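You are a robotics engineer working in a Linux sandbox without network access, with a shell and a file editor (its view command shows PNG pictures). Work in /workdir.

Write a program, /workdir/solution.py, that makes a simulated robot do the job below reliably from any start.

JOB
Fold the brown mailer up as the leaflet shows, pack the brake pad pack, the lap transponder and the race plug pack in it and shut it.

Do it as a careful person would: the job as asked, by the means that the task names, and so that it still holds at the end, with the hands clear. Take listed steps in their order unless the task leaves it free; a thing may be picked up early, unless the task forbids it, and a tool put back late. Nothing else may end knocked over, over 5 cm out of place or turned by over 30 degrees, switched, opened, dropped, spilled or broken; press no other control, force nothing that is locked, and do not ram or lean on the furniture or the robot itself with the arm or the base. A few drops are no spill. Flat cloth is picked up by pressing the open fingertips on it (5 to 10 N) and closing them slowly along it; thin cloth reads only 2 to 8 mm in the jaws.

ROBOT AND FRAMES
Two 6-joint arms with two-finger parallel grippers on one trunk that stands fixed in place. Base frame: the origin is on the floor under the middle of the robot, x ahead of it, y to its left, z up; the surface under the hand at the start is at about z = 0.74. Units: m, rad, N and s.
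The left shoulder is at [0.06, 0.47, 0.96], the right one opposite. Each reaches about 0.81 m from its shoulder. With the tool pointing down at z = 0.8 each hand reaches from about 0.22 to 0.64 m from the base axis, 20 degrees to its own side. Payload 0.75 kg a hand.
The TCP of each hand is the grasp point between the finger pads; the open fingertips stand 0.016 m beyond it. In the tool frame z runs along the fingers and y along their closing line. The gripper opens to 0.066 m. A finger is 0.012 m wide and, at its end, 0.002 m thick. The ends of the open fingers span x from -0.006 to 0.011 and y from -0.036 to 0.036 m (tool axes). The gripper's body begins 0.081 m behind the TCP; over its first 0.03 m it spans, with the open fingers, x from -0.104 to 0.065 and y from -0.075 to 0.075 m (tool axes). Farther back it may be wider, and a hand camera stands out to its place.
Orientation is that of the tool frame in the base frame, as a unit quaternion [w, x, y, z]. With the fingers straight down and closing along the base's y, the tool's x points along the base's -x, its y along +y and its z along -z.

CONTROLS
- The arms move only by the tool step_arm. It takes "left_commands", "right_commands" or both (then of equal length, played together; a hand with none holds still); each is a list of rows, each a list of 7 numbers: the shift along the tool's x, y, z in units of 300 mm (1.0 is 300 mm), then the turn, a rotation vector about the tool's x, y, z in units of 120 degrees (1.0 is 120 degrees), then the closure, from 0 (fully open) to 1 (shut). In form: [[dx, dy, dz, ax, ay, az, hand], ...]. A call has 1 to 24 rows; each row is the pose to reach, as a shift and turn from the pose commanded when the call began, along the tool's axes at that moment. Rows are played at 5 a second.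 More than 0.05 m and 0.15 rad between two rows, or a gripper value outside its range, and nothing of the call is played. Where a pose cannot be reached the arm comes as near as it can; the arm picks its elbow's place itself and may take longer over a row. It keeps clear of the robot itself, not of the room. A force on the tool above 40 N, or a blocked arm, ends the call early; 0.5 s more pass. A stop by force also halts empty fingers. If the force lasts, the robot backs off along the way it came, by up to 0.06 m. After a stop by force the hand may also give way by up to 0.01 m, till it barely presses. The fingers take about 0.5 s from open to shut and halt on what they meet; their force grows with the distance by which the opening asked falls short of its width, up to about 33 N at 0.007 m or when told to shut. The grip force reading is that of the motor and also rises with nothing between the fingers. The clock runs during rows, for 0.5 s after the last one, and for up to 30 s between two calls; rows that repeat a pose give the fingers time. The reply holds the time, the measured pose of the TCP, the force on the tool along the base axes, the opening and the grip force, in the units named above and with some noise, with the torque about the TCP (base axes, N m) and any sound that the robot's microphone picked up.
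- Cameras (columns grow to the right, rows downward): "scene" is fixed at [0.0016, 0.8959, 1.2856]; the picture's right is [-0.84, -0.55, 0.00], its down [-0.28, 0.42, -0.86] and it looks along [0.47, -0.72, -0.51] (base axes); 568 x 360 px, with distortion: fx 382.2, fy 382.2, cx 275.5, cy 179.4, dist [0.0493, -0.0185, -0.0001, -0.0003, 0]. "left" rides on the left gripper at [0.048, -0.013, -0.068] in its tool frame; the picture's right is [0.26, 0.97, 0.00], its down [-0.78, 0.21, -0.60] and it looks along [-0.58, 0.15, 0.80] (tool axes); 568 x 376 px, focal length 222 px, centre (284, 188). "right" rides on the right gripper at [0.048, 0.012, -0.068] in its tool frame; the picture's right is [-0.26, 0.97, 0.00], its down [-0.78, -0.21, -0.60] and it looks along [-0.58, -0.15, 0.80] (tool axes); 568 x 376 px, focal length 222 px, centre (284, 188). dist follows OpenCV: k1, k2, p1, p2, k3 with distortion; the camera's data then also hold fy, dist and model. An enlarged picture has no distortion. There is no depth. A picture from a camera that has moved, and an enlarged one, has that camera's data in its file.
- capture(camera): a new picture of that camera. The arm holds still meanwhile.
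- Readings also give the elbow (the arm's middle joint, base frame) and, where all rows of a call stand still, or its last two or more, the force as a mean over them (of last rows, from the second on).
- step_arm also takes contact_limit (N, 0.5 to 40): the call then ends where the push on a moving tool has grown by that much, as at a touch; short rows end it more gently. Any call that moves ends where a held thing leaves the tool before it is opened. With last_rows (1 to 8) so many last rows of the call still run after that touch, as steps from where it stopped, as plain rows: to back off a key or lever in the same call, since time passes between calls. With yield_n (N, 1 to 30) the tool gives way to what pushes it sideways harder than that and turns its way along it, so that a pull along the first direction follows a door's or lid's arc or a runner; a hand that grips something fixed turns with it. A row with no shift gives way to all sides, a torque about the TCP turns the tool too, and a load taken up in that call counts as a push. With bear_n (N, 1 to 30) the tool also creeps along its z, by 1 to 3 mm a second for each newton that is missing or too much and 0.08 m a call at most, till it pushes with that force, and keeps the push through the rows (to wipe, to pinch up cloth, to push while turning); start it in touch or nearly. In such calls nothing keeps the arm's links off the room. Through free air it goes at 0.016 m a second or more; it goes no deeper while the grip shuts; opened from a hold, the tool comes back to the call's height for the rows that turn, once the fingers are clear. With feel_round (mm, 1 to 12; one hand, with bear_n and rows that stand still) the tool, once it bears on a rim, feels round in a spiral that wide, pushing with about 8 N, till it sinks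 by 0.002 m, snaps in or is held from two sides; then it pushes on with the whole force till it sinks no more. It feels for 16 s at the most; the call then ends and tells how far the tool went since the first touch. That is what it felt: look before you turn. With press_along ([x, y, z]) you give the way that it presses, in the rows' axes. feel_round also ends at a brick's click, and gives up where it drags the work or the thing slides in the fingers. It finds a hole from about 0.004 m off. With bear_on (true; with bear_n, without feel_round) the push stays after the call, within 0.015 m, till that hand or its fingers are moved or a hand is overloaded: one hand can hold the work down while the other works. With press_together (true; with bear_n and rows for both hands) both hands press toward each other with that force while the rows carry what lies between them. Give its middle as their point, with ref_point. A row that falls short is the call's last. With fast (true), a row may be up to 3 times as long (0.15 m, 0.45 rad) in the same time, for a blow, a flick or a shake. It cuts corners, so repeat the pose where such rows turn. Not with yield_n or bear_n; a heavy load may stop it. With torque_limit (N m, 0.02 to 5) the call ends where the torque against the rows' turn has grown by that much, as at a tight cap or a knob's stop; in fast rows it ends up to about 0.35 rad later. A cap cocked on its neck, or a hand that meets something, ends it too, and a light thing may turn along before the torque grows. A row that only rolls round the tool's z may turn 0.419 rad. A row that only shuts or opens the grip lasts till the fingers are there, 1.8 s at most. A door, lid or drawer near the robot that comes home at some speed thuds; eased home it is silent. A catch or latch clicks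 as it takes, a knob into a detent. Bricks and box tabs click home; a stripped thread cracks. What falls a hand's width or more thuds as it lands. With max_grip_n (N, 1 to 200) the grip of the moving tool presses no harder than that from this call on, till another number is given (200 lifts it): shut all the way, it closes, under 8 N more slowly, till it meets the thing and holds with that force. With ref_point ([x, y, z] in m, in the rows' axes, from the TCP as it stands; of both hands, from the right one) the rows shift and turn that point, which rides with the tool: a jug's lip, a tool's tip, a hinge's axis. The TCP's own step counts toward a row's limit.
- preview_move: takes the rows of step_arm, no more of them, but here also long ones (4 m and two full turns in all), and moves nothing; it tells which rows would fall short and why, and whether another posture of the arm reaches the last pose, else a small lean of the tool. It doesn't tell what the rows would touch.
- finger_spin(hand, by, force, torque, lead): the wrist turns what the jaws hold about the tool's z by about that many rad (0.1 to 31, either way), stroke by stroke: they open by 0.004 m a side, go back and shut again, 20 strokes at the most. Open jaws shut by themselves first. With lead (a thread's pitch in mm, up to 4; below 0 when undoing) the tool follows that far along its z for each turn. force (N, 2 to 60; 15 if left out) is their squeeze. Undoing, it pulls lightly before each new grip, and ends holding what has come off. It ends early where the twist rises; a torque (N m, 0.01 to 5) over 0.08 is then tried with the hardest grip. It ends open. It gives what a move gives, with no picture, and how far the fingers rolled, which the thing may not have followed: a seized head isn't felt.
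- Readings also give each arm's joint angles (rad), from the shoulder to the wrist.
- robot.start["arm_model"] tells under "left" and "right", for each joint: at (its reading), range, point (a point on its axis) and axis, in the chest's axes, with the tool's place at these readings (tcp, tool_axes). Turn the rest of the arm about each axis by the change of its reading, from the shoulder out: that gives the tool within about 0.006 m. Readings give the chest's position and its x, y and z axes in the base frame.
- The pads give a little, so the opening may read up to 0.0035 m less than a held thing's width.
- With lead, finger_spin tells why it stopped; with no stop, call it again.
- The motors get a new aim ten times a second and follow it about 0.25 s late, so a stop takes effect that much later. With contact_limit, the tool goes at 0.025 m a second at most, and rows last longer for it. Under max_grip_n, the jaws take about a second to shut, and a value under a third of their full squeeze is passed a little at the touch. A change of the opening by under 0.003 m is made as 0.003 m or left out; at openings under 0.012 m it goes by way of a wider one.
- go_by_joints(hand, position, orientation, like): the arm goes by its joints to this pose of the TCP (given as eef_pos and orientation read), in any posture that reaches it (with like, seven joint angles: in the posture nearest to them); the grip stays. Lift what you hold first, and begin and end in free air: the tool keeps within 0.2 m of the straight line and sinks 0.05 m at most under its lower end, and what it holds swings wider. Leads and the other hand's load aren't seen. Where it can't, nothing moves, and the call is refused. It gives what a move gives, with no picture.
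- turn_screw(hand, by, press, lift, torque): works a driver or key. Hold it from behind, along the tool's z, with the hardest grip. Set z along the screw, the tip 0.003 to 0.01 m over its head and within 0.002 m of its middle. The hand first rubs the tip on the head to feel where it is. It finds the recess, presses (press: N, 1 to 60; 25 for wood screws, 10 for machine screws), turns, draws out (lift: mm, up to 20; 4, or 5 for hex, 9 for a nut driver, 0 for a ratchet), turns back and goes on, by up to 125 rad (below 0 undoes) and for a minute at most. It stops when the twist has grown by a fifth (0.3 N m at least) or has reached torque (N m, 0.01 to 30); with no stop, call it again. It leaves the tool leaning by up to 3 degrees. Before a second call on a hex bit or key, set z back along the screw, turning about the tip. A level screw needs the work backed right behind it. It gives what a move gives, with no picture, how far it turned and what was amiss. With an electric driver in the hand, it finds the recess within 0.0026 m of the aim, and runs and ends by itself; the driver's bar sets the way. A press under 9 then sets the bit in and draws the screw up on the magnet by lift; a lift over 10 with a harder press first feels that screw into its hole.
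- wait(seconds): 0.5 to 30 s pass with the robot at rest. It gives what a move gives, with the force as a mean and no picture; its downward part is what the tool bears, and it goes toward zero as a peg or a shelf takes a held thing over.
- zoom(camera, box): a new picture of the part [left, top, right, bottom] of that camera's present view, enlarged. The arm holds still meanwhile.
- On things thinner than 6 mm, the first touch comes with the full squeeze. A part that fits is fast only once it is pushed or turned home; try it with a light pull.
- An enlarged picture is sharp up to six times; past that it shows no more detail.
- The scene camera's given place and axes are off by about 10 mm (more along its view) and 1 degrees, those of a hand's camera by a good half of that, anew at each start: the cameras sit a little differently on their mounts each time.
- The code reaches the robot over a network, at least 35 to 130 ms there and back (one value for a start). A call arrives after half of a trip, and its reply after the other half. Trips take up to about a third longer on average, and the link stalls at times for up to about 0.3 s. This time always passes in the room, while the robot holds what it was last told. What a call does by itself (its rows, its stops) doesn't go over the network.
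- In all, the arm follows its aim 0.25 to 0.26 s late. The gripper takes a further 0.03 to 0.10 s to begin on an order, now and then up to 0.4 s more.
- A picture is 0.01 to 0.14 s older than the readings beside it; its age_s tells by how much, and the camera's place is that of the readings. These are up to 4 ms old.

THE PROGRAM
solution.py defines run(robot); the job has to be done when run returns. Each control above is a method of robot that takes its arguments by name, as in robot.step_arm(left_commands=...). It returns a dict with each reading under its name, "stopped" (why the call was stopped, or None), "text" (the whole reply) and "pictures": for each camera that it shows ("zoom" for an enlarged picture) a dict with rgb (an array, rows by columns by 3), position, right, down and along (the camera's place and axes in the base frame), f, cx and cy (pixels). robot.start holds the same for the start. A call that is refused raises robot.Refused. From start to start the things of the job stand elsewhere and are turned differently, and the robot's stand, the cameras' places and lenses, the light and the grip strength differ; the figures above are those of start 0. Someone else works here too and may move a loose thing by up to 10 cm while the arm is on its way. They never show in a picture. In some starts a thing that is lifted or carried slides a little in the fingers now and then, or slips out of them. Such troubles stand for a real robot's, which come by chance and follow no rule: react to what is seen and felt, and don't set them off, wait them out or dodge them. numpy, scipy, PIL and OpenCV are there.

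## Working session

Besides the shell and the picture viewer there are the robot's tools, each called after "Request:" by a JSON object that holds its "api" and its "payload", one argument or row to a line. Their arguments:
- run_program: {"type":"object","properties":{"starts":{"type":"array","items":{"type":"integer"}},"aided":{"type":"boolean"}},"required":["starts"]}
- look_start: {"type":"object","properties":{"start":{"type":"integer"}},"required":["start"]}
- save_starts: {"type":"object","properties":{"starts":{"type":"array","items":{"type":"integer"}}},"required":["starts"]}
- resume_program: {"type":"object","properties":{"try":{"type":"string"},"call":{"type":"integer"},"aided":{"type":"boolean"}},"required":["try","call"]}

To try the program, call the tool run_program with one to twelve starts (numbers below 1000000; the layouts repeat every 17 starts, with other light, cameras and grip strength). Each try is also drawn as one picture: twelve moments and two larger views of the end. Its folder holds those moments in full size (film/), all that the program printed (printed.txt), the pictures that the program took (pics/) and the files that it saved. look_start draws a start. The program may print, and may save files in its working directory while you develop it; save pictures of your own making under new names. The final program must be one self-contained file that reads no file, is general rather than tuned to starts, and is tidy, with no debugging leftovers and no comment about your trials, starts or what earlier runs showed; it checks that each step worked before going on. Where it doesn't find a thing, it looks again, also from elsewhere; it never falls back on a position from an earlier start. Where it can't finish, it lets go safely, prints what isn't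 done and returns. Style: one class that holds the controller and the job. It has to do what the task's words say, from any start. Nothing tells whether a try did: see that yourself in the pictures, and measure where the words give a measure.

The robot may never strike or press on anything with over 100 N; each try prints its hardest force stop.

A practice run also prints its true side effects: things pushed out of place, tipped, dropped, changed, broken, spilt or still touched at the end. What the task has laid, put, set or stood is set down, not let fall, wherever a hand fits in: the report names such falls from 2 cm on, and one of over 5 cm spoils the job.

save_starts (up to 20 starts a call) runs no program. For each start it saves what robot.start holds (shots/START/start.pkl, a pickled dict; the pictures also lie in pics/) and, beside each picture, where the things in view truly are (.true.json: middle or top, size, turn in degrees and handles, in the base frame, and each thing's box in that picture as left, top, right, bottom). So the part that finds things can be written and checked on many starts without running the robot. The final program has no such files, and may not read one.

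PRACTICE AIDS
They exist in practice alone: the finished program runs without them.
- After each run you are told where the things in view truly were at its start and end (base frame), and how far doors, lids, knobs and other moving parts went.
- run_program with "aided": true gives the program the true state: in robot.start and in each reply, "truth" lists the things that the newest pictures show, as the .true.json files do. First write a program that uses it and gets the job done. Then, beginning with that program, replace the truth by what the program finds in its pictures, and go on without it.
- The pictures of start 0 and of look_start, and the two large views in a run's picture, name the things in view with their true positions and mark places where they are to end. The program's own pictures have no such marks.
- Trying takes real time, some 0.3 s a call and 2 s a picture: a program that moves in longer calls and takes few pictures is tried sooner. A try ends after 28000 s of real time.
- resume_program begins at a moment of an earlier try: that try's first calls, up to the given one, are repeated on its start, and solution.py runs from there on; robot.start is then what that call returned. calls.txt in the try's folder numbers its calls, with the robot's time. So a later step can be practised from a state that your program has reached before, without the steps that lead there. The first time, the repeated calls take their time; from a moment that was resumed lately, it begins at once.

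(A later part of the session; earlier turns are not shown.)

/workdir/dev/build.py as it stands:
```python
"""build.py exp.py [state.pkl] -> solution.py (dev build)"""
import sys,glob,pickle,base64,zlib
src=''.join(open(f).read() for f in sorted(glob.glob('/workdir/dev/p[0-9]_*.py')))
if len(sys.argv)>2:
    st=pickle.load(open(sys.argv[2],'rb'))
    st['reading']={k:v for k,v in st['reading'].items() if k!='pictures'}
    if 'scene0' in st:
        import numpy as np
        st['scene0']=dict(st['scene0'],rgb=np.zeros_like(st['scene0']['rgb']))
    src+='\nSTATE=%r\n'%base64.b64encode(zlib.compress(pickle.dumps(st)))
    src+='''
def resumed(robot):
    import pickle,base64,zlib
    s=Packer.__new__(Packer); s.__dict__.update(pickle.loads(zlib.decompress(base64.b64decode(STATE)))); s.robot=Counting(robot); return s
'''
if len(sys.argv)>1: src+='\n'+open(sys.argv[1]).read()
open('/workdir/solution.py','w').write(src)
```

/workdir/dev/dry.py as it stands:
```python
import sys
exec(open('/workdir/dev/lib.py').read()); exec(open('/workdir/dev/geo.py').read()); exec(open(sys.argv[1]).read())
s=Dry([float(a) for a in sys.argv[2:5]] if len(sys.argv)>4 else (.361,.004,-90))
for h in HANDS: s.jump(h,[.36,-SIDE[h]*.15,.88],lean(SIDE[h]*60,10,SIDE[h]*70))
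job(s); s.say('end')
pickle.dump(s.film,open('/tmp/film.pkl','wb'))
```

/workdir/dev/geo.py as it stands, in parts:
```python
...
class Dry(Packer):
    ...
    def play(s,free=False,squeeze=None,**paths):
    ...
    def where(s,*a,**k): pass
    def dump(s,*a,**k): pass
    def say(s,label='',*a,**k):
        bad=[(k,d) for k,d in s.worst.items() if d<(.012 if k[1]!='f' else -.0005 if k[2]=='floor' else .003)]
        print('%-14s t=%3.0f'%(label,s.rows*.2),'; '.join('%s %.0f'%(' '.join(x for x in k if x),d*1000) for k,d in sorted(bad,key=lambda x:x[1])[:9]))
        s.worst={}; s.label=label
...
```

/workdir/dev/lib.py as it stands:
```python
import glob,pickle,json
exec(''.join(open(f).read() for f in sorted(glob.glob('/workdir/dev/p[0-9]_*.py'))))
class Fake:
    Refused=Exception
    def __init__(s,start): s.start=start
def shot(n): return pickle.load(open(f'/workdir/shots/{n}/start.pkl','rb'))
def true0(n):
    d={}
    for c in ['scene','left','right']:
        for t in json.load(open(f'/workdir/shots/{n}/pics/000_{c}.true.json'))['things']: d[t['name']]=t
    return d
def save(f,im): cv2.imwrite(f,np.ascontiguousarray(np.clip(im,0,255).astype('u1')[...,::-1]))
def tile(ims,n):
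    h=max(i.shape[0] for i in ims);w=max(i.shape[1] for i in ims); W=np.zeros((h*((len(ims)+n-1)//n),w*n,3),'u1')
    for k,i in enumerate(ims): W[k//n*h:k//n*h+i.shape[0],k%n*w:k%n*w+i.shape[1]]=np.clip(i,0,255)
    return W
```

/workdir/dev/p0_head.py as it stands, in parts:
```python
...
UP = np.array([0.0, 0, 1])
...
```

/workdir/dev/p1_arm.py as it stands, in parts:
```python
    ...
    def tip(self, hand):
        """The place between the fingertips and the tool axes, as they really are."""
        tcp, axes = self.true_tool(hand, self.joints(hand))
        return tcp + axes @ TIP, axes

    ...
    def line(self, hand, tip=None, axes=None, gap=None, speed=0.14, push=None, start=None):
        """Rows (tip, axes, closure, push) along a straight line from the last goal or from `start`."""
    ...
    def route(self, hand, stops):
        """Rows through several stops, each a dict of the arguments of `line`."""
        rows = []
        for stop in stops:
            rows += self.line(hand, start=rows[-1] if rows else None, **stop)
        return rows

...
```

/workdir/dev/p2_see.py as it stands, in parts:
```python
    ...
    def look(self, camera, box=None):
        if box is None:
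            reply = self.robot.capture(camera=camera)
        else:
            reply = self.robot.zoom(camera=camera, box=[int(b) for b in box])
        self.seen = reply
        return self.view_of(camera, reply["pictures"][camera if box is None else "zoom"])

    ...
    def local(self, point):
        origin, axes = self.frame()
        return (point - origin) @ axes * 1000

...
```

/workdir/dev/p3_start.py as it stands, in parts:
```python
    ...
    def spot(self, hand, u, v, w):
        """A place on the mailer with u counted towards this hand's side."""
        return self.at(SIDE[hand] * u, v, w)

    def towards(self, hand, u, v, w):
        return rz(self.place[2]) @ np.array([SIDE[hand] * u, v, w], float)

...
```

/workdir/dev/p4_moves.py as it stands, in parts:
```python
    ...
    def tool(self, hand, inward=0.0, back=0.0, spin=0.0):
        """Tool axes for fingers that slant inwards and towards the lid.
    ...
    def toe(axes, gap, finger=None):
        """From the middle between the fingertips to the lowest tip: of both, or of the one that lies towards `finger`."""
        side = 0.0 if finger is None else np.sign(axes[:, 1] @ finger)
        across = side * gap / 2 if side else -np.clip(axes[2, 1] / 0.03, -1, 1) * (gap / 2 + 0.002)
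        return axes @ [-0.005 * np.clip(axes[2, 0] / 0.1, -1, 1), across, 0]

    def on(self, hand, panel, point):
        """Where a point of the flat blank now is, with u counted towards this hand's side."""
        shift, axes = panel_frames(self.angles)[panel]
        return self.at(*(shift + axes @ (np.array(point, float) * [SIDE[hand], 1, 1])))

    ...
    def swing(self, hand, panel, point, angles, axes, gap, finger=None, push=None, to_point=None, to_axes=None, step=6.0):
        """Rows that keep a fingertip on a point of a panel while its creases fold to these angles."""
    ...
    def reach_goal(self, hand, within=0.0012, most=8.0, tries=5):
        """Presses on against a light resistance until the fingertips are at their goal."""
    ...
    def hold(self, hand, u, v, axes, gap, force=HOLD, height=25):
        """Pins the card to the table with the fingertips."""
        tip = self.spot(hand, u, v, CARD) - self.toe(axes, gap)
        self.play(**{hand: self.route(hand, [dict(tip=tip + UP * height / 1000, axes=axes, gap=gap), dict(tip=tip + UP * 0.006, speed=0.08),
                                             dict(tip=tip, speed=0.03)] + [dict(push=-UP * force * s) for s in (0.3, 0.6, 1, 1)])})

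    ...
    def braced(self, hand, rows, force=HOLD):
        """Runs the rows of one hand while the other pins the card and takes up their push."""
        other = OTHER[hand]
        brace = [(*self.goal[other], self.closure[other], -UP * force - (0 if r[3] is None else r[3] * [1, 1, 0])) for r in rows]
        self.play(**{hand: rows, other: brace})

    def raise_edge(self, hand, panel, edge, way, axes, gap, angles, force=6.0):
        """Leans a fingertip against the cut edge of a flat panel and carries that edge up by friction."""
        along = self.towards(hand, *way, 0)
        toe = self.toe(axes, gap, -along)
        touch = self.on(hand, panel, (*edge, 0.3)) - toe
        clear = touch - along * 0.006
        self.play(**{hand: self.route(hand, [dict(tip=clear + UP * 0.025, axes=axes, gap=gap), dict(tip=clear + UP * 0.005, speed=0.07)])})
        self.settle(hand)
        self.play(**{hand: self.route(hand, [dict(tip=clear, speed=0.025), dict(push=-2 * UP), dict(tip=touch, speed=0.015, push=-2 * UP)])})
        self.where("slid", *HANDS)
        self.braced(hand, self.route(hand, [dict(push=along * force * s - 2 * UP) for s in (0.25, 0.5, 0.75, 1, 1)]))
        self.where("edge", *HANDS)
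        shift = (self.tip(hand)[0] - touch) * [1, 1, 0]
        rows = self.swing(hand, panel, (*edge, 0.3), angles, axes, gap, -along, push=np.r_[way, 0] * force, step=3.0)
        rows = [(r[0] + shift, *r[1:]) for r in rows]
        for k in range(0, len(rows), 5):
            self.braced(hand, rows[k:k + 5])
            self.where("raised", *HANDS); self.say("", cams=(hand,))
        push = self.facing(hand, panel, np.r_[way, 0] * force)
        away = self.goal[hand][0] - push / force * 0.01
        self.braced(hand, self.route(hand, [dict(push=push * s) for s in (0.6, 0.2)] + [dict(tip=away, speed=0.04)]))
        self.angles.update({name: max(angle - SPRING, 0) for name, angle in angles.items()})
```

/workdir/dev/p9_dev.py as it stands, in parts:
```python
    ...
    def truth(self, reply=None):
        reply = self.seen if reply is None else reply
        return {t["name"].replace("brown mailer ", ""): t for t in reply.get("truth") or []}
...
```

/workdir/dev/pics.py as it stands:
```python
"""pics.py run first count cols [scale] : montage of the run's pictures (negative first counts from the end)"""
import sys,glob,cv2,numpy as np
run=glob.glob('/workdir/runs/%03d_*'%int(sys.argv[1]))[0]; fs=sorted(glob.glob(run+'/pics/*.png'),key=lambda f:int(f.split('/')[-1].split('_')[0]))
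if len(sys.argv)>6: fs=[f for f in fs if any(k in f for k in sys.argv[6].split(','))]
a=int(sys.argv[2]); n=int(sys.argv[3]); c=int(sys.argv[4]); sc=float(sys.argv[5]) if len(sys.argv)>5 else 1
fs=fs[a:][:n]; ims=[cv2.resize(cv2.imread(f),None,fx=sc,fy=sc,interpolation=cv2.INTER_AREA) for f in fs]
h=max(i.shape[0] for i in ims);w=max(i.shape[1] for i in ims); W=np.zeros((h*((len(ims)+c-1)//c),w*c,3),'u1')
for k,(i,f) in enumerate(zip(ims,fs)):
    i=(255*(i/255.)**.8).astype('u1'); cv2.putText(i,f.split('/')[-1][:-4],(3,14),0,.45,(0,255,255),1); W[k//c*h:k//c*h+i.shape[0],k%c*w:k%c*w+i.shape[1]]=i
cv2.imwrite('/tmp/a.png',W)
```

Request:
{"api": "resume_program", "payload": {
  "try": "015_start5",
  "call": 30,
  "aided": true
}}

```text
start 5: the program ran to its end; ended at 76 s after 35 calls; force stops 0; side effects: post box is still touched; picture: runs/019_start5/film.png
truly, at the start (base frame, m): brown mailer middle [0.361, 0.004, 0.741], turned -90.0 degrees; brake pad pack middle [0.498, 0.306, 0.748], turned 74.0 degrees; brown mailer inside top [0.365, 0.004, 0.743], turned -90.0 degrees; lap transponder middle [0.56, -0.348, 0.749], turned 84.0 degrees; race plug pack middle [0.412, -0.36, 0.751], turned 53.0 degrees; brown mailer left outer wall middle [0.362, 0.122, 0.741], turned to -0.0 degrees (shut 90.0, open 0.0); brown mailer left front ear middle [0.28, 0.113, 0.741], turned to -0.0 degrees (shut 90.0, open 0.0); brown mailer front wall middle [0.278, 0.005, 0.741], turned to 0.0 degrees (shut 90.0, open 0.0); brown mailer left wall top middle [0.363, 0.155, 0.741], turned to 0.0 degrees (shut 90.0, open 0.0); brown mailer left back ear middle [0.444, 0.112, 0.741], turned to 0.0 degrees (shut 90.0, open 0.0); brown mailer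 back wall middle [0.445, 0.003, 0.741], turned to -0.0 degrees (shut 90.0, open 0.0); brown mailer left inner wall middle [0.363, 0.187, 0.741], turned to 0.0 degrees (shut 90.0, open 0.0); brown mailer right outer wall middle [0.361, -0.114, 0.741], turned to -0.0 degrees (shut 90.0, open 0.0); brown mailer right front ear middle [0.279, -0.104, 0.741], turned to -0.0 degrees (shut 90.0, open 0.0); brown mailer left lid wing middle [0.528, 0.101, 0.741], turned to 0.0 degrees (shut 90.0, open 0.0); brown mailer lid middle [0.527, 0.003, 0.741], turned to -0.0 degrees (shut 90.0, open 0.0)
truly, at the end (base frame, m): brown mailer middle [0.391, 0.005, 0.741], turned -90.0 degrees; brake pad pack middle [0.498, 0.306, 0.748], turned 74.0 degrees; brown mailer inside top [0.395, 0.005, 0.743], turned -90.0 degrees; lap transponder middle [0.56, -0.348, 0.749], turned 84.0 degrees; race plug pack middle [0.412, -0.36, 0.751], turned 53.0 degrees; brown mailer back wall middle [0.474, 0.004, 0.742], turned to 0.0 degrees (shut 90.0, open 0.0); brown mailer left front ear middle [0.31, 0.114, 0.742], turned to 0.0 degrees (shut 90.0, open 0.0); brown mailer left outer wall middle [0.392, 0.123, 0.742], turned to 0.0 degrees (shut 90.0, open 0.0); brown mailer front wall middle [0.308, 0.006, 0.742], turned to 1.1 degrees (shut 90.0, open 0.0); brown mailer right outer wall middle [0.39, -0.113, 0.742], turned to 0.0 degrees (shut 90.0, open 0.0); brown mailer left wall top middle [0.392, 0.156, 0.742], turned to -0.0 degrees (shut 90.0, open 0.0); brown mailer right back ear middle [0.472, -0.104, 0.742], turned to 0.0 degrees (shut 90.0, open 0.0); brown mailer right front ear middle [0.308, -0.103, 0.742], turned to 0.0 degrees (shut 90.0, open 0.0); brown mailer left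 back ear middle [0.474, 0.113, 0.742], turned to 0.0 degrees (shut 90.0, open 0.0); brown mailer right wall top middle [0.39, -0.146, 0.742], turned to -0.0 degrees (shut 90.0, open 0.0); brown mailer left inner wall middle [0.392, 0.188, 0.742], turned to -0.0 degrees (shut 90.0, open 0.0)
truly, parts that move: brown mailer left outer wall turns from 90 (shut) to 0 (open) degrees: -0 at the start, -0 to -0 on the way, 0 at the end; brown mailer left front ear turns from 90 (shut) to 0 (open) degrees: -0 at the start, -0 to -0 on the way, 0 at the end; brown mailer front wall turns from 90 (shut) to 0 (open) degrees: 0 at the start, 0 to 1.2 on the way, 1.1 at the end; brown mailer left wall top turns from 90 (shut) to 0 (open) degrees: 0 at the start, 0 to 0 on the way, -0 at the end; brown mailer left back ear turns from 90 (shut) to 0 (open) degrees: 0 at the start, 0 to 0 on the way, 0 at the end; brown mailer back wall turns from 90 (shut) to 0 (open) degrees: -0 at the start, -0 to -0 on the way, 0 at the end; brown mailer left inner wall turns from 90 (shut) to 0 (open) degrees: 0 at the start, 0 to 0 on the way, -0 at the end; brown mailer right outer wall turns from 90 (shut) to 0 (open) degrees: -0 at the start, -0 to -0 on the way, 0 at the end
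r [ 6.2 14.7  5.3]/[ 0.4 -3.3 -0.1] g55.1 F[-2.  9.  6.]
   raised l [-44.  -67.2  24.6]/[-3.9 13.8  1.3] g59.8 F[ 1.  0. -7.] r [ 4.  14.8  5.2]/[-1.8 -3.2 -0.2] g55.1 F[13. -6. 18.]
[ t=49] FW=1 | M [ 1. -2.  1.] -1.7 t0 | l [-44.  -67.2  24.6]/[-3.9 13.8  1.3] r [ 4.  14.8  5.2]/[-1.8 -3.2 -0.2]
   raised l [-43.8 -64.3  37.1]/[-3.7 11.1 -0.5] g59.8 F[ 1.  0. -8.] r [ 3.5 14.3  5.3]/[-2.2 -3.7 -0.1] g55.1 F[-2.  5.  8.]
[ t=50] FW=1 | M [ 0. -2.  1.] -1.7 t0 | l [-43.8 -64.3  37.1]/[-3.7 11.1 -0.5] r [ 3.5 14.3  5.3]/[-2.2 -3.7 -0.1]
   raised l [-43.2 -59.2  45.8]/[-3.1  9.2 -1.8] g59.8 F[ 1. -0. -7.] r [ 3.8 14.1  5.3]/[-2.  -3.9 -0.1] g54.7 F[-3.  6.  6.]
[ t=52] FW=1 | M [ 0. -2.  1.] -1.7 t0 | l [-43.2 -59.2  45.8]/[-3.1  9.2 -1.8] r [ 3.8 14.1  5.3]/[-2.  -3.9 -0.1]
[raised t=54] FW=1 | M [ 0. -2.  1.] -1.7 t0 | l [-42.7 -74.5  53.1]/[ 0.3  1.  -0.9] r [ 3.3 14.4  5.3]/[-2.4 -3.6 -0.1]
   swung l [-65.8 -47.8  50.1]/[1.3 1.4 1.9] g59.8 F[-1. -0. -6.] r [ 3.3 14.4  5.3]/[-2.4 -3.6 -0.1] g54.7 F[ 8. -9. 15.]
push [-0.828   0.9772 -0.5977]
[at 60 t=58] FW=1 | M [ 0. -2.  1.] -1.7 t0 | l [-66.8 -49.5  48.8]/[ 0.3 -0.2  0.6] r [ 3.3 14.4  5.3]/[-2.4 -3.6 -0.1]
[off 60 t=60] FW=1 | M [ 0. -2.  1.] -1.7 t0 | l [-67.5 -66.8  26.9]/[-0.4  0.5 -0.4] r [ 3.3 14.4  5.3]/[-2.4 -3.6 -0.1]
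   swung l [-66.5 -25.4  55.1]/[0.6 1.1 0. ] g59.8 F[-7. -6.  2.] r [ 3.3 14.4  5.3]/[-2.4 -3.6 -0.1] g54.7 F[ 7. -9. 14.]
push [-1.6204  1.9272  1.5503]
[at 90 t=64] FW=1 | M [ 0. -2.  1.] -1.7 t0 | l [-67.8 -26.4  54.6]/[-0.7  0.1 -0.5] r [ 3.3 14.4  5.3]/[-2.4 -3.6 -0.1]
[off 90 t=66] FW=1 | M [ 0. -2.  1.] -1.7 t0 | l [-66.4 -51.8  46.1]/[0.7 0.8 0.1] r [ 3.3 14.4  5.3]/[-2.4 -3.6 -0.1]
   swung l [-66.6 -17.9  55.1]/[0.5 0.7 0.5] g59.8 F[-8. -6.  2.] r [ 3.3 14.4  5.3]/[-2.5 -3.6 -0.2] g54.7 F[  7. -10.  15.]
push [0. 0. 0.]
[at 100 t=68] FW=1 | M [ 0. -2.  1.] -1.7 t0 | l [-66.6 -17.9  55.1]/[0.5 0.7 0.5] r [ 3.3 14.4  5.3]/[-2.5 -3.6 -0.2]
[off 100 t=70] FW=1 | M [ 0. -2.  1.] -1.7 t0 | l [-66.  -45.7  51.4]/[1.1 0.1 1.2] r [ 3.3 14.4  5.3]/[-2.5 -3.6 -0.2]
   swung l [-66.2 -10.   53.5]/[0.9 0.8 0.7] g59.8 F[-9. -6.  2.] r [ 3.3 14.5  5.3]/[-2.5 -3.5 -0.2] g54.7 F[ 7. -9. 15.]
push [-1.0187  1.2653  0.4981]
[at 110 t=74] FW=1 | M [ 0. -2.  1.] -0.7 t0 | l [-66.2 -11.3  52.9]/[ 0.9 -0.6  0.1] r [ 3.3 14.5  5.3]/[-2.5 -3.5 -0.2]
[off 110 t=76] FW=1 | M [ 0. -2.  1.] -0.7 t0 | l [-65.1 -38.   53.8]/[2.  0.4 0.7] r [ 3.3 14.5  5.3]/[-2.5 -3.5 -0.2]
DUMP up t 75.5 calls 35
```

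```bash
cd /workdir && head -5 runs/019_start5/printed.txt | cut -c1-200; python3 dev/pics.py 19 -12 3 3 .9
```

```text
[ready t=38]  | l [-68.7 -80.8  90. ]/[ 1.3 -0.8  0. ] r [42.2  1.2 91. ]/[2.2 1.2 1. ]
[hold t=40]  | l [-68.7 -80.3  89.7]/[ 1.3 -0.3 -0.3] r [ 5.3 19.1  5.1]/[-0.4  1.1 -0.4]
   slid l [-40.2 -87.1   7.6]/[-0.1 -3.3 -0.5] g60.2 F[-12.  -7.   9.] r [ 5.4 19.2  5.1]/[-0.4  1.2 -0.4] g54.7 F[ 7. -6. 18.]
   edge l [-40.1 -82.7   7.5]/[ 0.   1.1 -0.5] g60.9 F[ 7. -0. -6.] r [ 6.2 14.7  5.3]/[ 0.4 -3.3 -0.1] g55.1 F[-2.  9.  6.]
   raised l [-44.  -67.2  24.6]/[-3.9 13.8  1.3] g59.8 F[ 1.  0. -7.] r [ 4.  14.8  5.2]/[-1.8 -3.2 -0.2] g55.1 F[13. -6. 18.]
```

View /tmp/a.png

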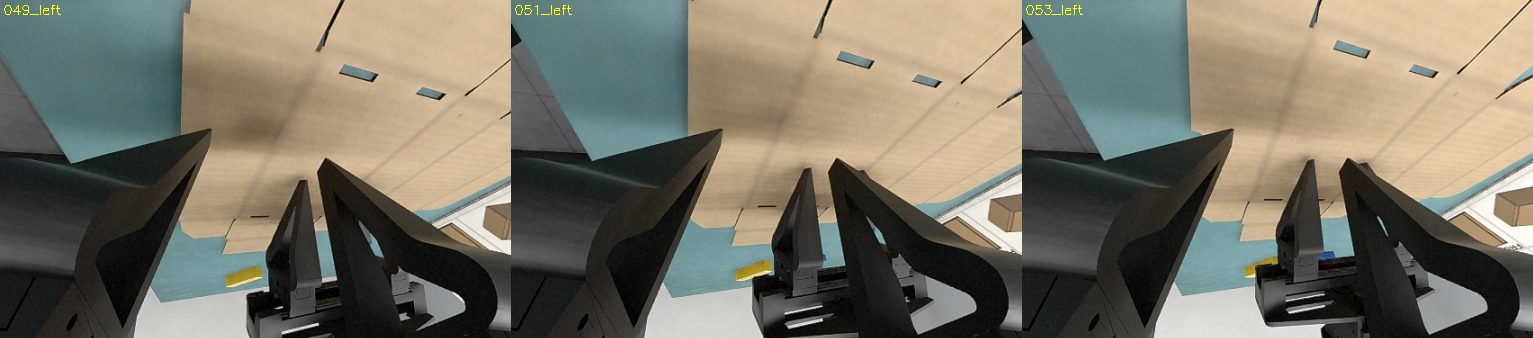

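```bash
cd /workdir && cat > dev/e9.py <<'E'
def run(robot):
    s=resumed(robot); L,R='left','right'
    s.play(left=s.line(L,s.spot(L,70,-80,90),s.tool(L,12,14,0),gap=.06),right=s.line(R,s.spot(R,40,0,90),s.tool(R,30,0,0),gap=.04))
    s.hold(R,20,18,s.tool(R,32,0,0),.055,force=18)
    def st():
        s.look(L); d=s.truth(); return '%.1f'%d['front wall']['now']
    for inw,back,F in ((12,13,6),(12,13,12),(0,13,6),(0,13,12),(0,0,12),(0,22,6),(0,22,12)):
        axes=s.tool(L,inw,back,0); gap=.06 if back else .066; along=s.towards(L,0,1,0); toe=s.toe(axes,gap,-along)
        if back==0: axes=s.tool(L,0,4,0); toe=s.toe(axes,gap,-along)
        s.angles['front']=0
        touch=s.on(L,'front',(40,-112.8,.3))-toe; clear=touch-along*.005
        s.play(left=s.route(L,[dict(tip=clear+UP*.025,axes=axes,gap=gap),dict(tip=clear+UP*.005,speed=.07),dict(tip=clear,speed=.025),dict(push=-2*UP),dict(tip=touch,speed=.015,push=-2*UP)]))
        s.play(left=s.route(L,[dict(push=along*F*k-2*UP) for k in (.3,.6,1,1,1)]))
        out=[]; base=s.tip(L)[0]*[1,1,0]+touch*[0,0,1]
        out.append('edge %s'%(s.local(s.tip(L)[0]+toe).round(1)))
        for w in (1,2,4,7,12):
            s.play(left=[(base+UP*w/1000,axes,s.closure[L],along*F)]*2)
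            out.append('%s FW %s'%(s.local(s.tip(L)[0]+toe)[1:].round(1),st()))
        print((inw,back,F),'; '.join(out),'R',s.local(s.tip(R)[0]).round(1),s.local(np.array(s.truth()['brown mailer']['centre'])).round(0))
        s.play(left=s.route(L,[dict(),dict(tip=base+UP*.014-along*.012,speed=.05)]))
E
python3 dev/build.py dev/e9.py runs/015_start5/moved.pkl
```

```text
(no output)
```

Request:
{"api": "resume_program", "payload": {
  "try": "015_start5",
  "call": 30,
  "aided": true
}}

```text
start 5: the program ran to its end; ended at 114 s after 93 calls; force stops 0; side effects: post box is still touched; picture: runs/020_start5/film.png
truly, at the start (base frame, m): brown mailer middle [0.361, 0.004, 0.741], turned -90.0 degrees; brake pad pack middle [0.498, 0.306, 0.748], turned 74.0 degrees; brown mailer inside top [0.365, 0.004, 0.743], turned -90.0 degrees; lap transponder middle [0.56, -0.348, 0.749], turned 84.0 degrees; race plug pack middle [0.412, -0.36, 0.751], turned 53.0 degrees; brown mailer left outer wall middle [0.362, 0.122, 0.741], turned to -0.0 degrees (shut 90.0, open 0.0); brown mailer left front ear middle [0.28, 0.113, 0.741], turned to -0.0 degrees (shut 90.0, open 0.0); brown mailer front wall middle [0.278, 0.005, 0.741], turned to 0.0 degrees (shut 90.0, open 0.0); brown mailer left wall top middle [0.363, 0.155, 0.741], turned to 0.0 degrees (shut 90.0, open 0.0); brown mailer left back ear middle [0.444, 0.112, 0.741], turned to 0.0 degrees (shut 90.0, open 0.0); brown mailer back wall middle [0.445, 0.003, 0.741], turned to -0.0 degrees (shut 90.0, open 0.0); brown mailer left inner wall middle [0.363, 0.187, 0.741], turned to 0.0 degrees (shut 90.0, open 0.0); brown mailer right outer wall middle [0.361, -0.114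, 0.741], turned to -0.0 degrees (shut 90.0, open 0.0); brown mailer right front ear middle [0.279, -0.104, 0.741], turned to -0.0 degrees (shut 90.0, open 0.0); brown mailer left lid wing middle [0.528, 0.101, 0.741], turned to 0.0 degrees (shut 90.0, open 0.0); brown mailer lid middle [0.527, 0.003, 0.741], turned to -0.0 degrees (shut 90.0, open 0.0)
truly, at the end (base frame, m): brown mailer middle [0.423, -0.003, 0.741], turned -107.0 degrees; brake pad pack middle [0.498, 0.306, 0.748], turned 74.0 degrees; brown mailer inside top [0.427, -0.004, 0.743], turned -107.0 degrees; lap transponder middle [0.56, -0.348, 0.749], turned 84.0 degrees; race plug pack middle [0.412, -0.36, 0.751], turned 53.0 degrees; brown mailer front wall middle [0.343, 0.021, 0.742], turned to 0.5 degrees (shut 90.0, open 0.0); brown mailer back wall middle [0.503, -0.027, 0.742], turned to 0.0 degrees (shut 90.0, open 0.0); brown mailer left front ear middle [0.375, 0.125, 0.742], turned to 0.0 degrees (shut 90.0, open 0.0); brown mailer right outer wall middle [0.389, -0.116, 0.742], turned to 0.0 degrees (shut 90.0, open 0.0); brown mailer right back ear middle [0.47, -0.13, 0.742], turned to 0.1 degrees (shut 90.0, open 0.0); brown mailer right front ear middle [0.313, -0.083, 0.742], turned to 0.0 degrees (shut 90.0, open 0.0); brown mailer right wall top middle [0.38, -0.147, 0.742], turned to -0.0 degrees (shut 90.0, open 0.0); brown mailer left outer wall middle [0.457, 0.11, 0.742], turned to 0.1 degrees (shut 90.0, open 0.0); brown mailer left back ear middle [0.533, 0.078, 0.742], turned to 0.0 degrees (shut 90.0, open 0.0); brown mailer lid middle [0.581, -0.05, 0.742], turned to -0.0 degrees (shut 90.0, open 0.0); brown mailer right inner wall middle [0.37, -0.178, 0.742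], turned to -0.0 degrees (shut 90.0, open 0.0)
truly, parts that move: brown mailer left outer wall turns from 90 (shut) to 0 (open) degrees: -0 at the start, -0 to 0.1 on the way, 0.1 at the end; brown mailer left front ear turns from 90 (shut) to 0 (open) degrees: -0 at the start, -0 to -0 on the way, 0 at the end; brown mailer front wall turns from 90 (shut) to 0 (open) degrees: 0 at the start, 0 to 1.3 on the way, 0.5 at the end; brown mailer left wall top turns from 90 (shut) to 0 (open) degrees: 0 at the start, 0 to 0 on the way, 0 at the end; brown mailer left back ear turns from 90 (shut) to 0 (open) degrees: 0 at the start, 0 to 0 on the way, 0 at the end; brown mailer back wall turns from 90 (shut) to 0 (open) degrees: -0 at the start, -0 to -0 on the way, 0 at the end; brown mailer left inner wall turns from 90 (shut) to 0 (open) degrees: 0 at the start, 0 to 0 on the way, -0 at the end; brown mailer right outer wall turns from 90 (shut) to 0 (open) degrees: -0 at the start, -0 to 0.1 on the way, 0 at the end
(12, 13, 6) edge [ -41.1 -110.7   -0. ]; [-108.     0.4] FW 0.0; [-107.9    0.8] FW 0.3; [-108.     1.7] FW 1.3; [-94.7   7.3] FW 1.3; [-94.6  12.2] FW 1.3 R [15.6 21.1  5.4] [ 1. -0.  1.]
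(12, 13, 12) edge [-46.7 -99.9   0.1]; [-87.7   0.3] FW 0.9; [-68.8   3.5] FW 0.0; [-69.    5.5] FW 0.0; [-69.    9.6] FW 0.0; [-69.4  12.9] FW 0.0 R [19.8 28.2  5.4] [ 3. 15.  1.]
(0, 13, 6) edge [-49.6 -95.8  -0.2]; [-87.8   0.8] FW 0.0; [-80.6   3.6] FW 0.0; [-80.7   4.6] FW 0.0; [-80.8   7.8] FW 0.0; [-81.2  12.9] FW 0.0 R [19.8 28.3  5.4] [ 3. 15.  1.]
(0, 13, 12) edge [-52.7 -88.1  -0. ]; [-74.3   0.7] FW 0.0; [-73.7   1.3] FW 0.0; [-54.    8.6] FW 0.0; [-56.4  10.3] FW 0.0; [-56.6  14.4] FW 0.0 R [21.8 30.9  5.1] [ 5. 24.  1.]
(0, 0, 12) edge [-58.4 -78.9  -0. ]; [-63.9   2.2] FW 0.6; [-63.7   2.1] FW 0.6; [-63.2   2.6] FW 0.6; [-47.4   8.9] FW 0.5; [-46.4  15.9] FW 0.5 R [23.1 32.9  5.2] [ 8. 30.  1.]
(0, 22, 6) edge [-47.3 -98.3  -0. ]; [-81.8   2.6] FW 0.5; [-83.1   3.8] FW 0.5; [-81.2   7.7] FW 0.5; [-81.8   8.8] FW 0.5; [-82.8  14.2] FW 0.5 R [23.1 32.9  5.1] [ 8. 30.  1.]
(0, 22, 12) edge [-57.3 -82.7   1.2]; [-49.7   7.5] FW 0.5; [-51.6   6.6] FW 0.5; [-52.3   6.6] FW 0.5; [-51.9  11.1] FW 0.5; [-51.9  16.3] FW 0.5 R [23.  32.8  5.1] [ 8. 30.  1.]
```

```bash
cd /workdir && cat > dev/e9.py <<'E'
def run(robot):
    s=resumed(robot); L,R='left','right'
    s.play(left=s.line(L,s.spot(L,50,-95,60),s.tool(L,5,14,0),gap=.06),right=s.line(R,s.spot(R,10,30,70),s.tool(R,30,0,0),gap=.04))
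    s.hold(R,-22,25,s.tool(R,32,0,0),.05,force=20)
    def st():
        s.look(L); d=s.truth(); return '%.1f'%d['front wall']['now']
    for inw,back,spin,F in ((0,13,0,5),(0,13,0,8),(0,22,0,5),(10,15,20,5),(10,15,-20,5),(0,22,0,8)):
        axes=s.tool(L,inw,back,spin); gap=.06; along=s.towards(L,0,1,0); toe=s.toe(axes,gap,-along)
        s.angles['front']=0
        touch=s.on(L,'front',(25,-112.8,.3))-toe; clear=touch-along*.005
        s.play(left=s.route(L,[dict(tip=clear+UP*.025,axes=axes,gap=gap),dict(tip=clear+UP*.005,speed=.07),dict(tip=clear,speed=.025),dict(push=-2*UP),dict(tip=touch,speed=.015,push=-2*UP)]))
        s.play(left=s.route(L,[dict(push=along*F*k-2*UP) for k in (.3,.6,1,1,1)]))
        out=[]; base=s.tip(L)[0]*[1,1,0]+touch*[0,0,1]
        out.append('edge %s'%(s.local(s.tip(L)[0]+toe).round(1)))
        for w in (1,2,3,4,6,9,12):
            s.play(left=[(base+UP*w/1000,axes,s.closure[L],along*F)]*2)
            out.append('%s %s'%(s.local(s.tip(L)[0]+toe)[1:].round(1),st()))
            if s.local(s.tip(L)[0]+toe)[1]>-100: break
        print((inw,back,spin,F),'; '.join(out),'R',s.local(s.tip(R)[0]).round(1),s.local(np.array(s.truth()['brown mailer']['centre'])).round(0),s.truth()['brown mailer']['yaw'])
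        s.play(left=s.route(L,[dict(tip=base+UP*.014),dict(tip=base+UP*.014-along*.012,speed=.05)]))
E
python3 dev/build.py dev/e9.py runs/015_start5/moved.pkl
```

```text
(no output)
```

Request:
{"api": "resume_program", "payload": {
  "try": "015_start5",
  "call": 30,
  "aided": true
}}

```text
start 5: the program ran to its end; ended at 107 s after 84 calls; force stops 0; side effects: post box is still touched; picture: runs/021_start5/film.png
truly, at the start (base frame, m): brown mailer middle [0.361, 0.004, 0.741], turned -90.0 degrees; brake pad pack middle [0.498, 0.306, 0.748], turned 74.0 degrees; brown mailer inside top [0.365, 0.004, 0.743], turned -90.0 degrees; lap transponder middle [0.56, -0.348, 0.749], turned 84.0 degrees; race plug pack middle [0.412, -0.36, 0.751], turned 53.0 degrees; brown mailer left outer wall middle [0.362, 0.122, 0.741], turned to -0.0 degrees (shut 90.0, open 0.0); brown mailer left front ear middle [0.28, 0.113, 0.741], turned to -0.0 degrees (shut 90.0, open 0.0); brown mailer front wall middle [0.278, 0.005, 0.741], turned to 0.0 degrees (shut 90.0, open 0.0); brown mailer left wall top middle [0.363, 0.155, 0.741], turned to 0.0 degrees (shut 90.0, open 0.0); brown mailer left back ear middle [0.444, 0.112, 0.741], turned to 0.0 degrees (shut 90.0, open 0.0); brown mailer back wall middle [0.445, 0.003, 0.741], turned to -0.0 degrees (shut 90.0, open 0.0); brown mailer left inner wall middle [0.363, 0.187, 0.741], turned to 0.0 degrees (shut 90.0, open 0.0); brown mailer right outer wall middle [0.361, -0.114, 0.741], turned to -0.0 degrees (shut 90.0, open 0.0); brown mailer right front ear middle [0.279, -0.104, 0.741], turned to -0.0 degrees (shut 90.0, open 0.0); brown mailer left lid wing middle [0.528, 0.101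, 0.741], turned to 0.0 degrees (shut 90.0, open 0.0); brown mailer lid middle [0.527, 0.003, 0.741], turned to -0.0 degrees (shut 90.0, open 0.0)
truly, at the end (base frame, m): brown mailer middle [0.395, 0.003, 0.741], turned -91.0 degrees; brake pad pack middle [0.498, 0.306, 0.748], turned 74.0 degrees; brown mailer inside top [0.399, 0.003, 0.743], turned -91.0 degrees; lap transponder middle [0.56, -0.348, 0.749], turned 84.0 degrees; race plug pack middle [0.412, -0.36, 0.751], turned 53.0 degrees; brown mailer front wall middle [0.311, 0.004, 0.741], turned to 0.0 degrees (shut 90.0, open 0.0); brown mailer back wall middle [0.478, 0.002, 0.742], turned to 0.0 degrees (shut 90.0, open 0.0); brown mailer left front ear middle [0.314, 0.113, 0.742], turned to 0.0 degrees (shut 90.0, open 0.0); brown mailer left outer wall middle [0.396, 0.121, 0.742], turned to 0.0 degrees (shut 90.0, open 0.0); brown mailer left back ear middle [0.478, 0.111, 0.742], turned to 0.1 degrees (shut 90.0, open 0.0); brown mailer left wall top middle [0.397, 0.154, 0.742], turned to -0.0 degrees (shut 90.0, open 0.0); brown mailer right front ear middle [0.311, -0.105, 0.742], turned to 0.0 degrees (shut 90.0, open 0.0); brown mailer right outer wall middle [0.393, -0.115, 0.742], turned to 0.0 degrees (shut 90.0, open 0.0); brown mailer right back ear middle [0.475, -0.107, 0.742], turned to 0.1 degrees (shut 90.0, open 0.0); brown mailer lid middle [0.56, 0.001, 0.742], turned to -0.0 degrees (shut 90.0, open 0.0); brown mailer left lid wing middle [0.562, 0.099, 0.742], turned to 0.0 degrees (shut 90.0, open 0.0)
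truly, parts that move: brown mailer left outer wall turns from 90 (shut) to 0 (open) degrees: -0 at the start, -0 to -0 on the way, 0 at the end; brown mailer left front ear turns from 90 (shut) to 0 (open) degrees: -0 at the start, -0 to -0 on the way, 0 at the end; brown mailer front wall turns from 90 (shut) to 0 (open) degrees: 0 at the start, 0 to 10.4 on the way, 0 at the end; brown mailer left wall top turns from 90 (shut) to 0 (open) degrees: 0 at the start, 0 to 0 on the way, -0 at the end; brown mailer left back ear turns from 90 (shut) to 0 (open) degrees: 0 at the start, 0 to 0.1 on the way, 0.1 at the end; brown mailer back wall turns from 90 (shut) to 0 (open) degrees: -0 at the start, -0 to -0 on the way, 0 at the end; brown mailer left inner wall turns from 90 (shut) to 0 (open) degrees: 0 at the start, 0 to 0 on the way, -0 at the end; brown mailer right outer wall turns from 90 (shut) to 0 (open) degrees: -0 at the start, -0 to -0 on the way, 0 at the end
(0, 13, 0, 5) edge [ -24.7 -111.4   -0.5]; [-111.5    0.3] 0.9; [-111.4    0.5] 1.2; [-111.7    1.5] 2.2; [-111.4    2.6] 2.9; [-100.5    6.8] 1.0; [-96.6   9.3] 1.0 R [-27.5  25.    5.2] [ 2. -3.  1.] -90.0
(0, 13, 0, 8) edge [ -25.  -111.1   -0.2]; [-106.8    1.7] 3.2; [-107.     0.7] 2.3; [-106.7    2.2] 3.5; [-106.7    2.3] 3.7; [-106.8    3.8] 5.3; [-106.9    6.3] 7.6; [-106.3    9.3] 10.4 R [-26.7  27.4   5.3] [2. 1. 1.] -91.0
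(0, 22, 0, 5) edge [ -26.1 -107.4   -0. ]; [-107.2   -0.1] 0.0; [-107.4    0.6] 0.7; [-107.1    0.8] 0.7; [-107.1    1.1] 1.0; [-107.     3.6] 3.1; [-91.6  11.3] 1.0 R [-26.7  27.5   5.3] [2. 1. 1.] -91.0
(10, 15, 20, 5) edge [ -25.5 -108.2    1.1]; [-96.1   2.9] -0.0 R [-26.7  27.5   5.3] [2. 1. 1.] -91.0
(10, 15, -20, 5) edge [ -27.2 -107.6   -0. ]; [-107.7   -0. ] 0.1; [-107.6    0.1] 0.2; [-107.7    1.8] 1.7; [-107.6    2.7] 2.5; [-99.5   6.3] 1.1 R [-26.7  27.8   5.3] [2. 2. 1.] -91.0
(0, 22, 0, 8) edge [ -27.4 -106.7   -0.2]; [-105.9    0.4] 1.9; [-105.9    0.8] 2.5; [-105.9    0.8] 2.5; [-105.7    1.9] 3.7; [-105.8    4.3] 6.0; [-105.5    6.4] 8.1; [-105.1    8.9] 10.3 R [-26.7  27.9   5.3] [2. 2. 1.] -91.0
```

```bash
cd /workdir && sed -i 's/^HOLD = .*/HOLD = 20.0/' dev/p0_head.py && sed -i 's/angles, force=6.0)/angles, force=11.0)/; s/r\[3\] \* \[1, 1, 0\]/r[3] * [0.6, 0.6, 0]/' dev/p4_moves.py && cat > dev/e6.py <<'E'
def job(s):
    L,R='left','right'
    s.play(left=s.line(L,s.spot(L,50,-95,60),s.tool(L,0,14,0),gap=.05),right=s.line(R,s.spot(R,10,30,70),s.tool(R,30,0,0),gap=.04))
    s.say('ready',cams=())
    s.hold(R,-15,22,s.tool(R,32,0,0),.05)
    s.say('hold',cams=())
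    A=s.tool(L,0,15,0); B=s.tool(L,0,33,0); gap=.05; f=s.towards(L,0,-1,0); U=22
    s.raise_edge(L,'front',(U,-112.8),(0,1),A,gap,{'front':42})
    s.say('raised',cams=('left',))
    s.angles['front']=12
    toe=s.toe(A,gap,f)
    s.play(left=s.route(L,[dict(tip=s.spot(L,U,-118,10)-toe,speed=.08),dict(tip=s.on(L,'front',(U,-106,-1))-toe,speed=.05)]))
    for a,r in ((60,-100),(90,-100),(100,-100),(110,-100)):
        s.play(left=s.swing(L,'front',(U,-106 if a==60 else r,0),{'front':a},A if a==60 else B,gap,f,to_point=(U,r,0),to_axes=B))
        s.where('swung',L,R)
        print('push',s.reach_goal(L))
        s.say('at %d'%a,cams=('left',))
        s.play(left=s.swing(L,'front',(U,r,0),{'front':a-30},B,gap,f))
        s.say('off %d'%a,cams=('left',))
def run(robot):
    s=resumed(robot); job(s); s.dump('up')
E
python3 dev/dry.py dev/e6.py .39 0 -90 | grep -v None; python3 dev/build.py dev/e6.py runs/015_start5/moved.pkl
```

```text
ready          t=  4 hands -7
hold           t=  6 
               t= 12 hands -7; l f front -1; l rail PLATFORM 5
               t= 14 hands -7
               t= 15 hands -7; l f front -0
raised         t= 16 hands -6; l f front -0
at 60          t= 20 hands -7; l f front -4; l rail PLATFORM 8
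off 60         t= 22 hands -5; l f front -4; l rail PLATFORM 0
at 90          t= 24 hands -7; l f front -4; l rail PLATFORM 3; r rail front 10
off 90         t= 26 hands -7; l f front 0; r rail front 10
at 100         t= 28 hands -7; l f front 1; r rail front 10
off 100        t= 29 hands -7; l f front 1; r rail front 10
at 110         t= 31 hands -14; l f front 1; r f front 1; r rail front 10
off 110        t= 32 hands -10; l f front 1; r rail front 10
end            t= 32 
```

```bash
cd /workdir && ls . dev && wc -l dev/*.py
```

```text
.:
dev
pics
runs
shots
solution.py
start0
tools_mont.py

dev:
ba0.py
base0.py
base1.py
build.py
cal0.py
dry.py
e1.py
e2.py
e3.py
e4.py
e5.py
e6.py
e7.py
e8.py
e9.py
fing0.py
geo.py
id0.py
id1.py
kin.py
lib.py
p0_head.py
p1_arm.py
p2_see.py
p3_start.py
p4_moves.py
p9_dev.py
pics.py
vis0.py
   80 dev/ba0.py
   27 dev/base0.py
   23 dev/base1.py
   17 dev/build.py
   29 dev/cal0.py
    6 dev/dry.py
   21 dev/e1.py
   16 dev/e2.py
   23 dev/e3.py
   27 dev/e4.py
   14 dev/e5.py
   21 dev/e6.py
   20 dev/e7.py
   14 dev/e8.py
   20 dev/e9.py
   41 dev/fing0.py
  117 dev/geo.py
   16 dev/id0.py
   24 dev/id1.py
   32 dev/kin.py
   16 dev/lib.py
  202 dev/p0_head.py
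  151 dev/p1_arm.py
  241 dev/p2_see.py
   35 dev/p3_start.py
   95 dev/p4_moves.py
   38 dev/p9_dev.py
   10 dev/pics.py
   15 dev/vis0.py
 1391 total
```

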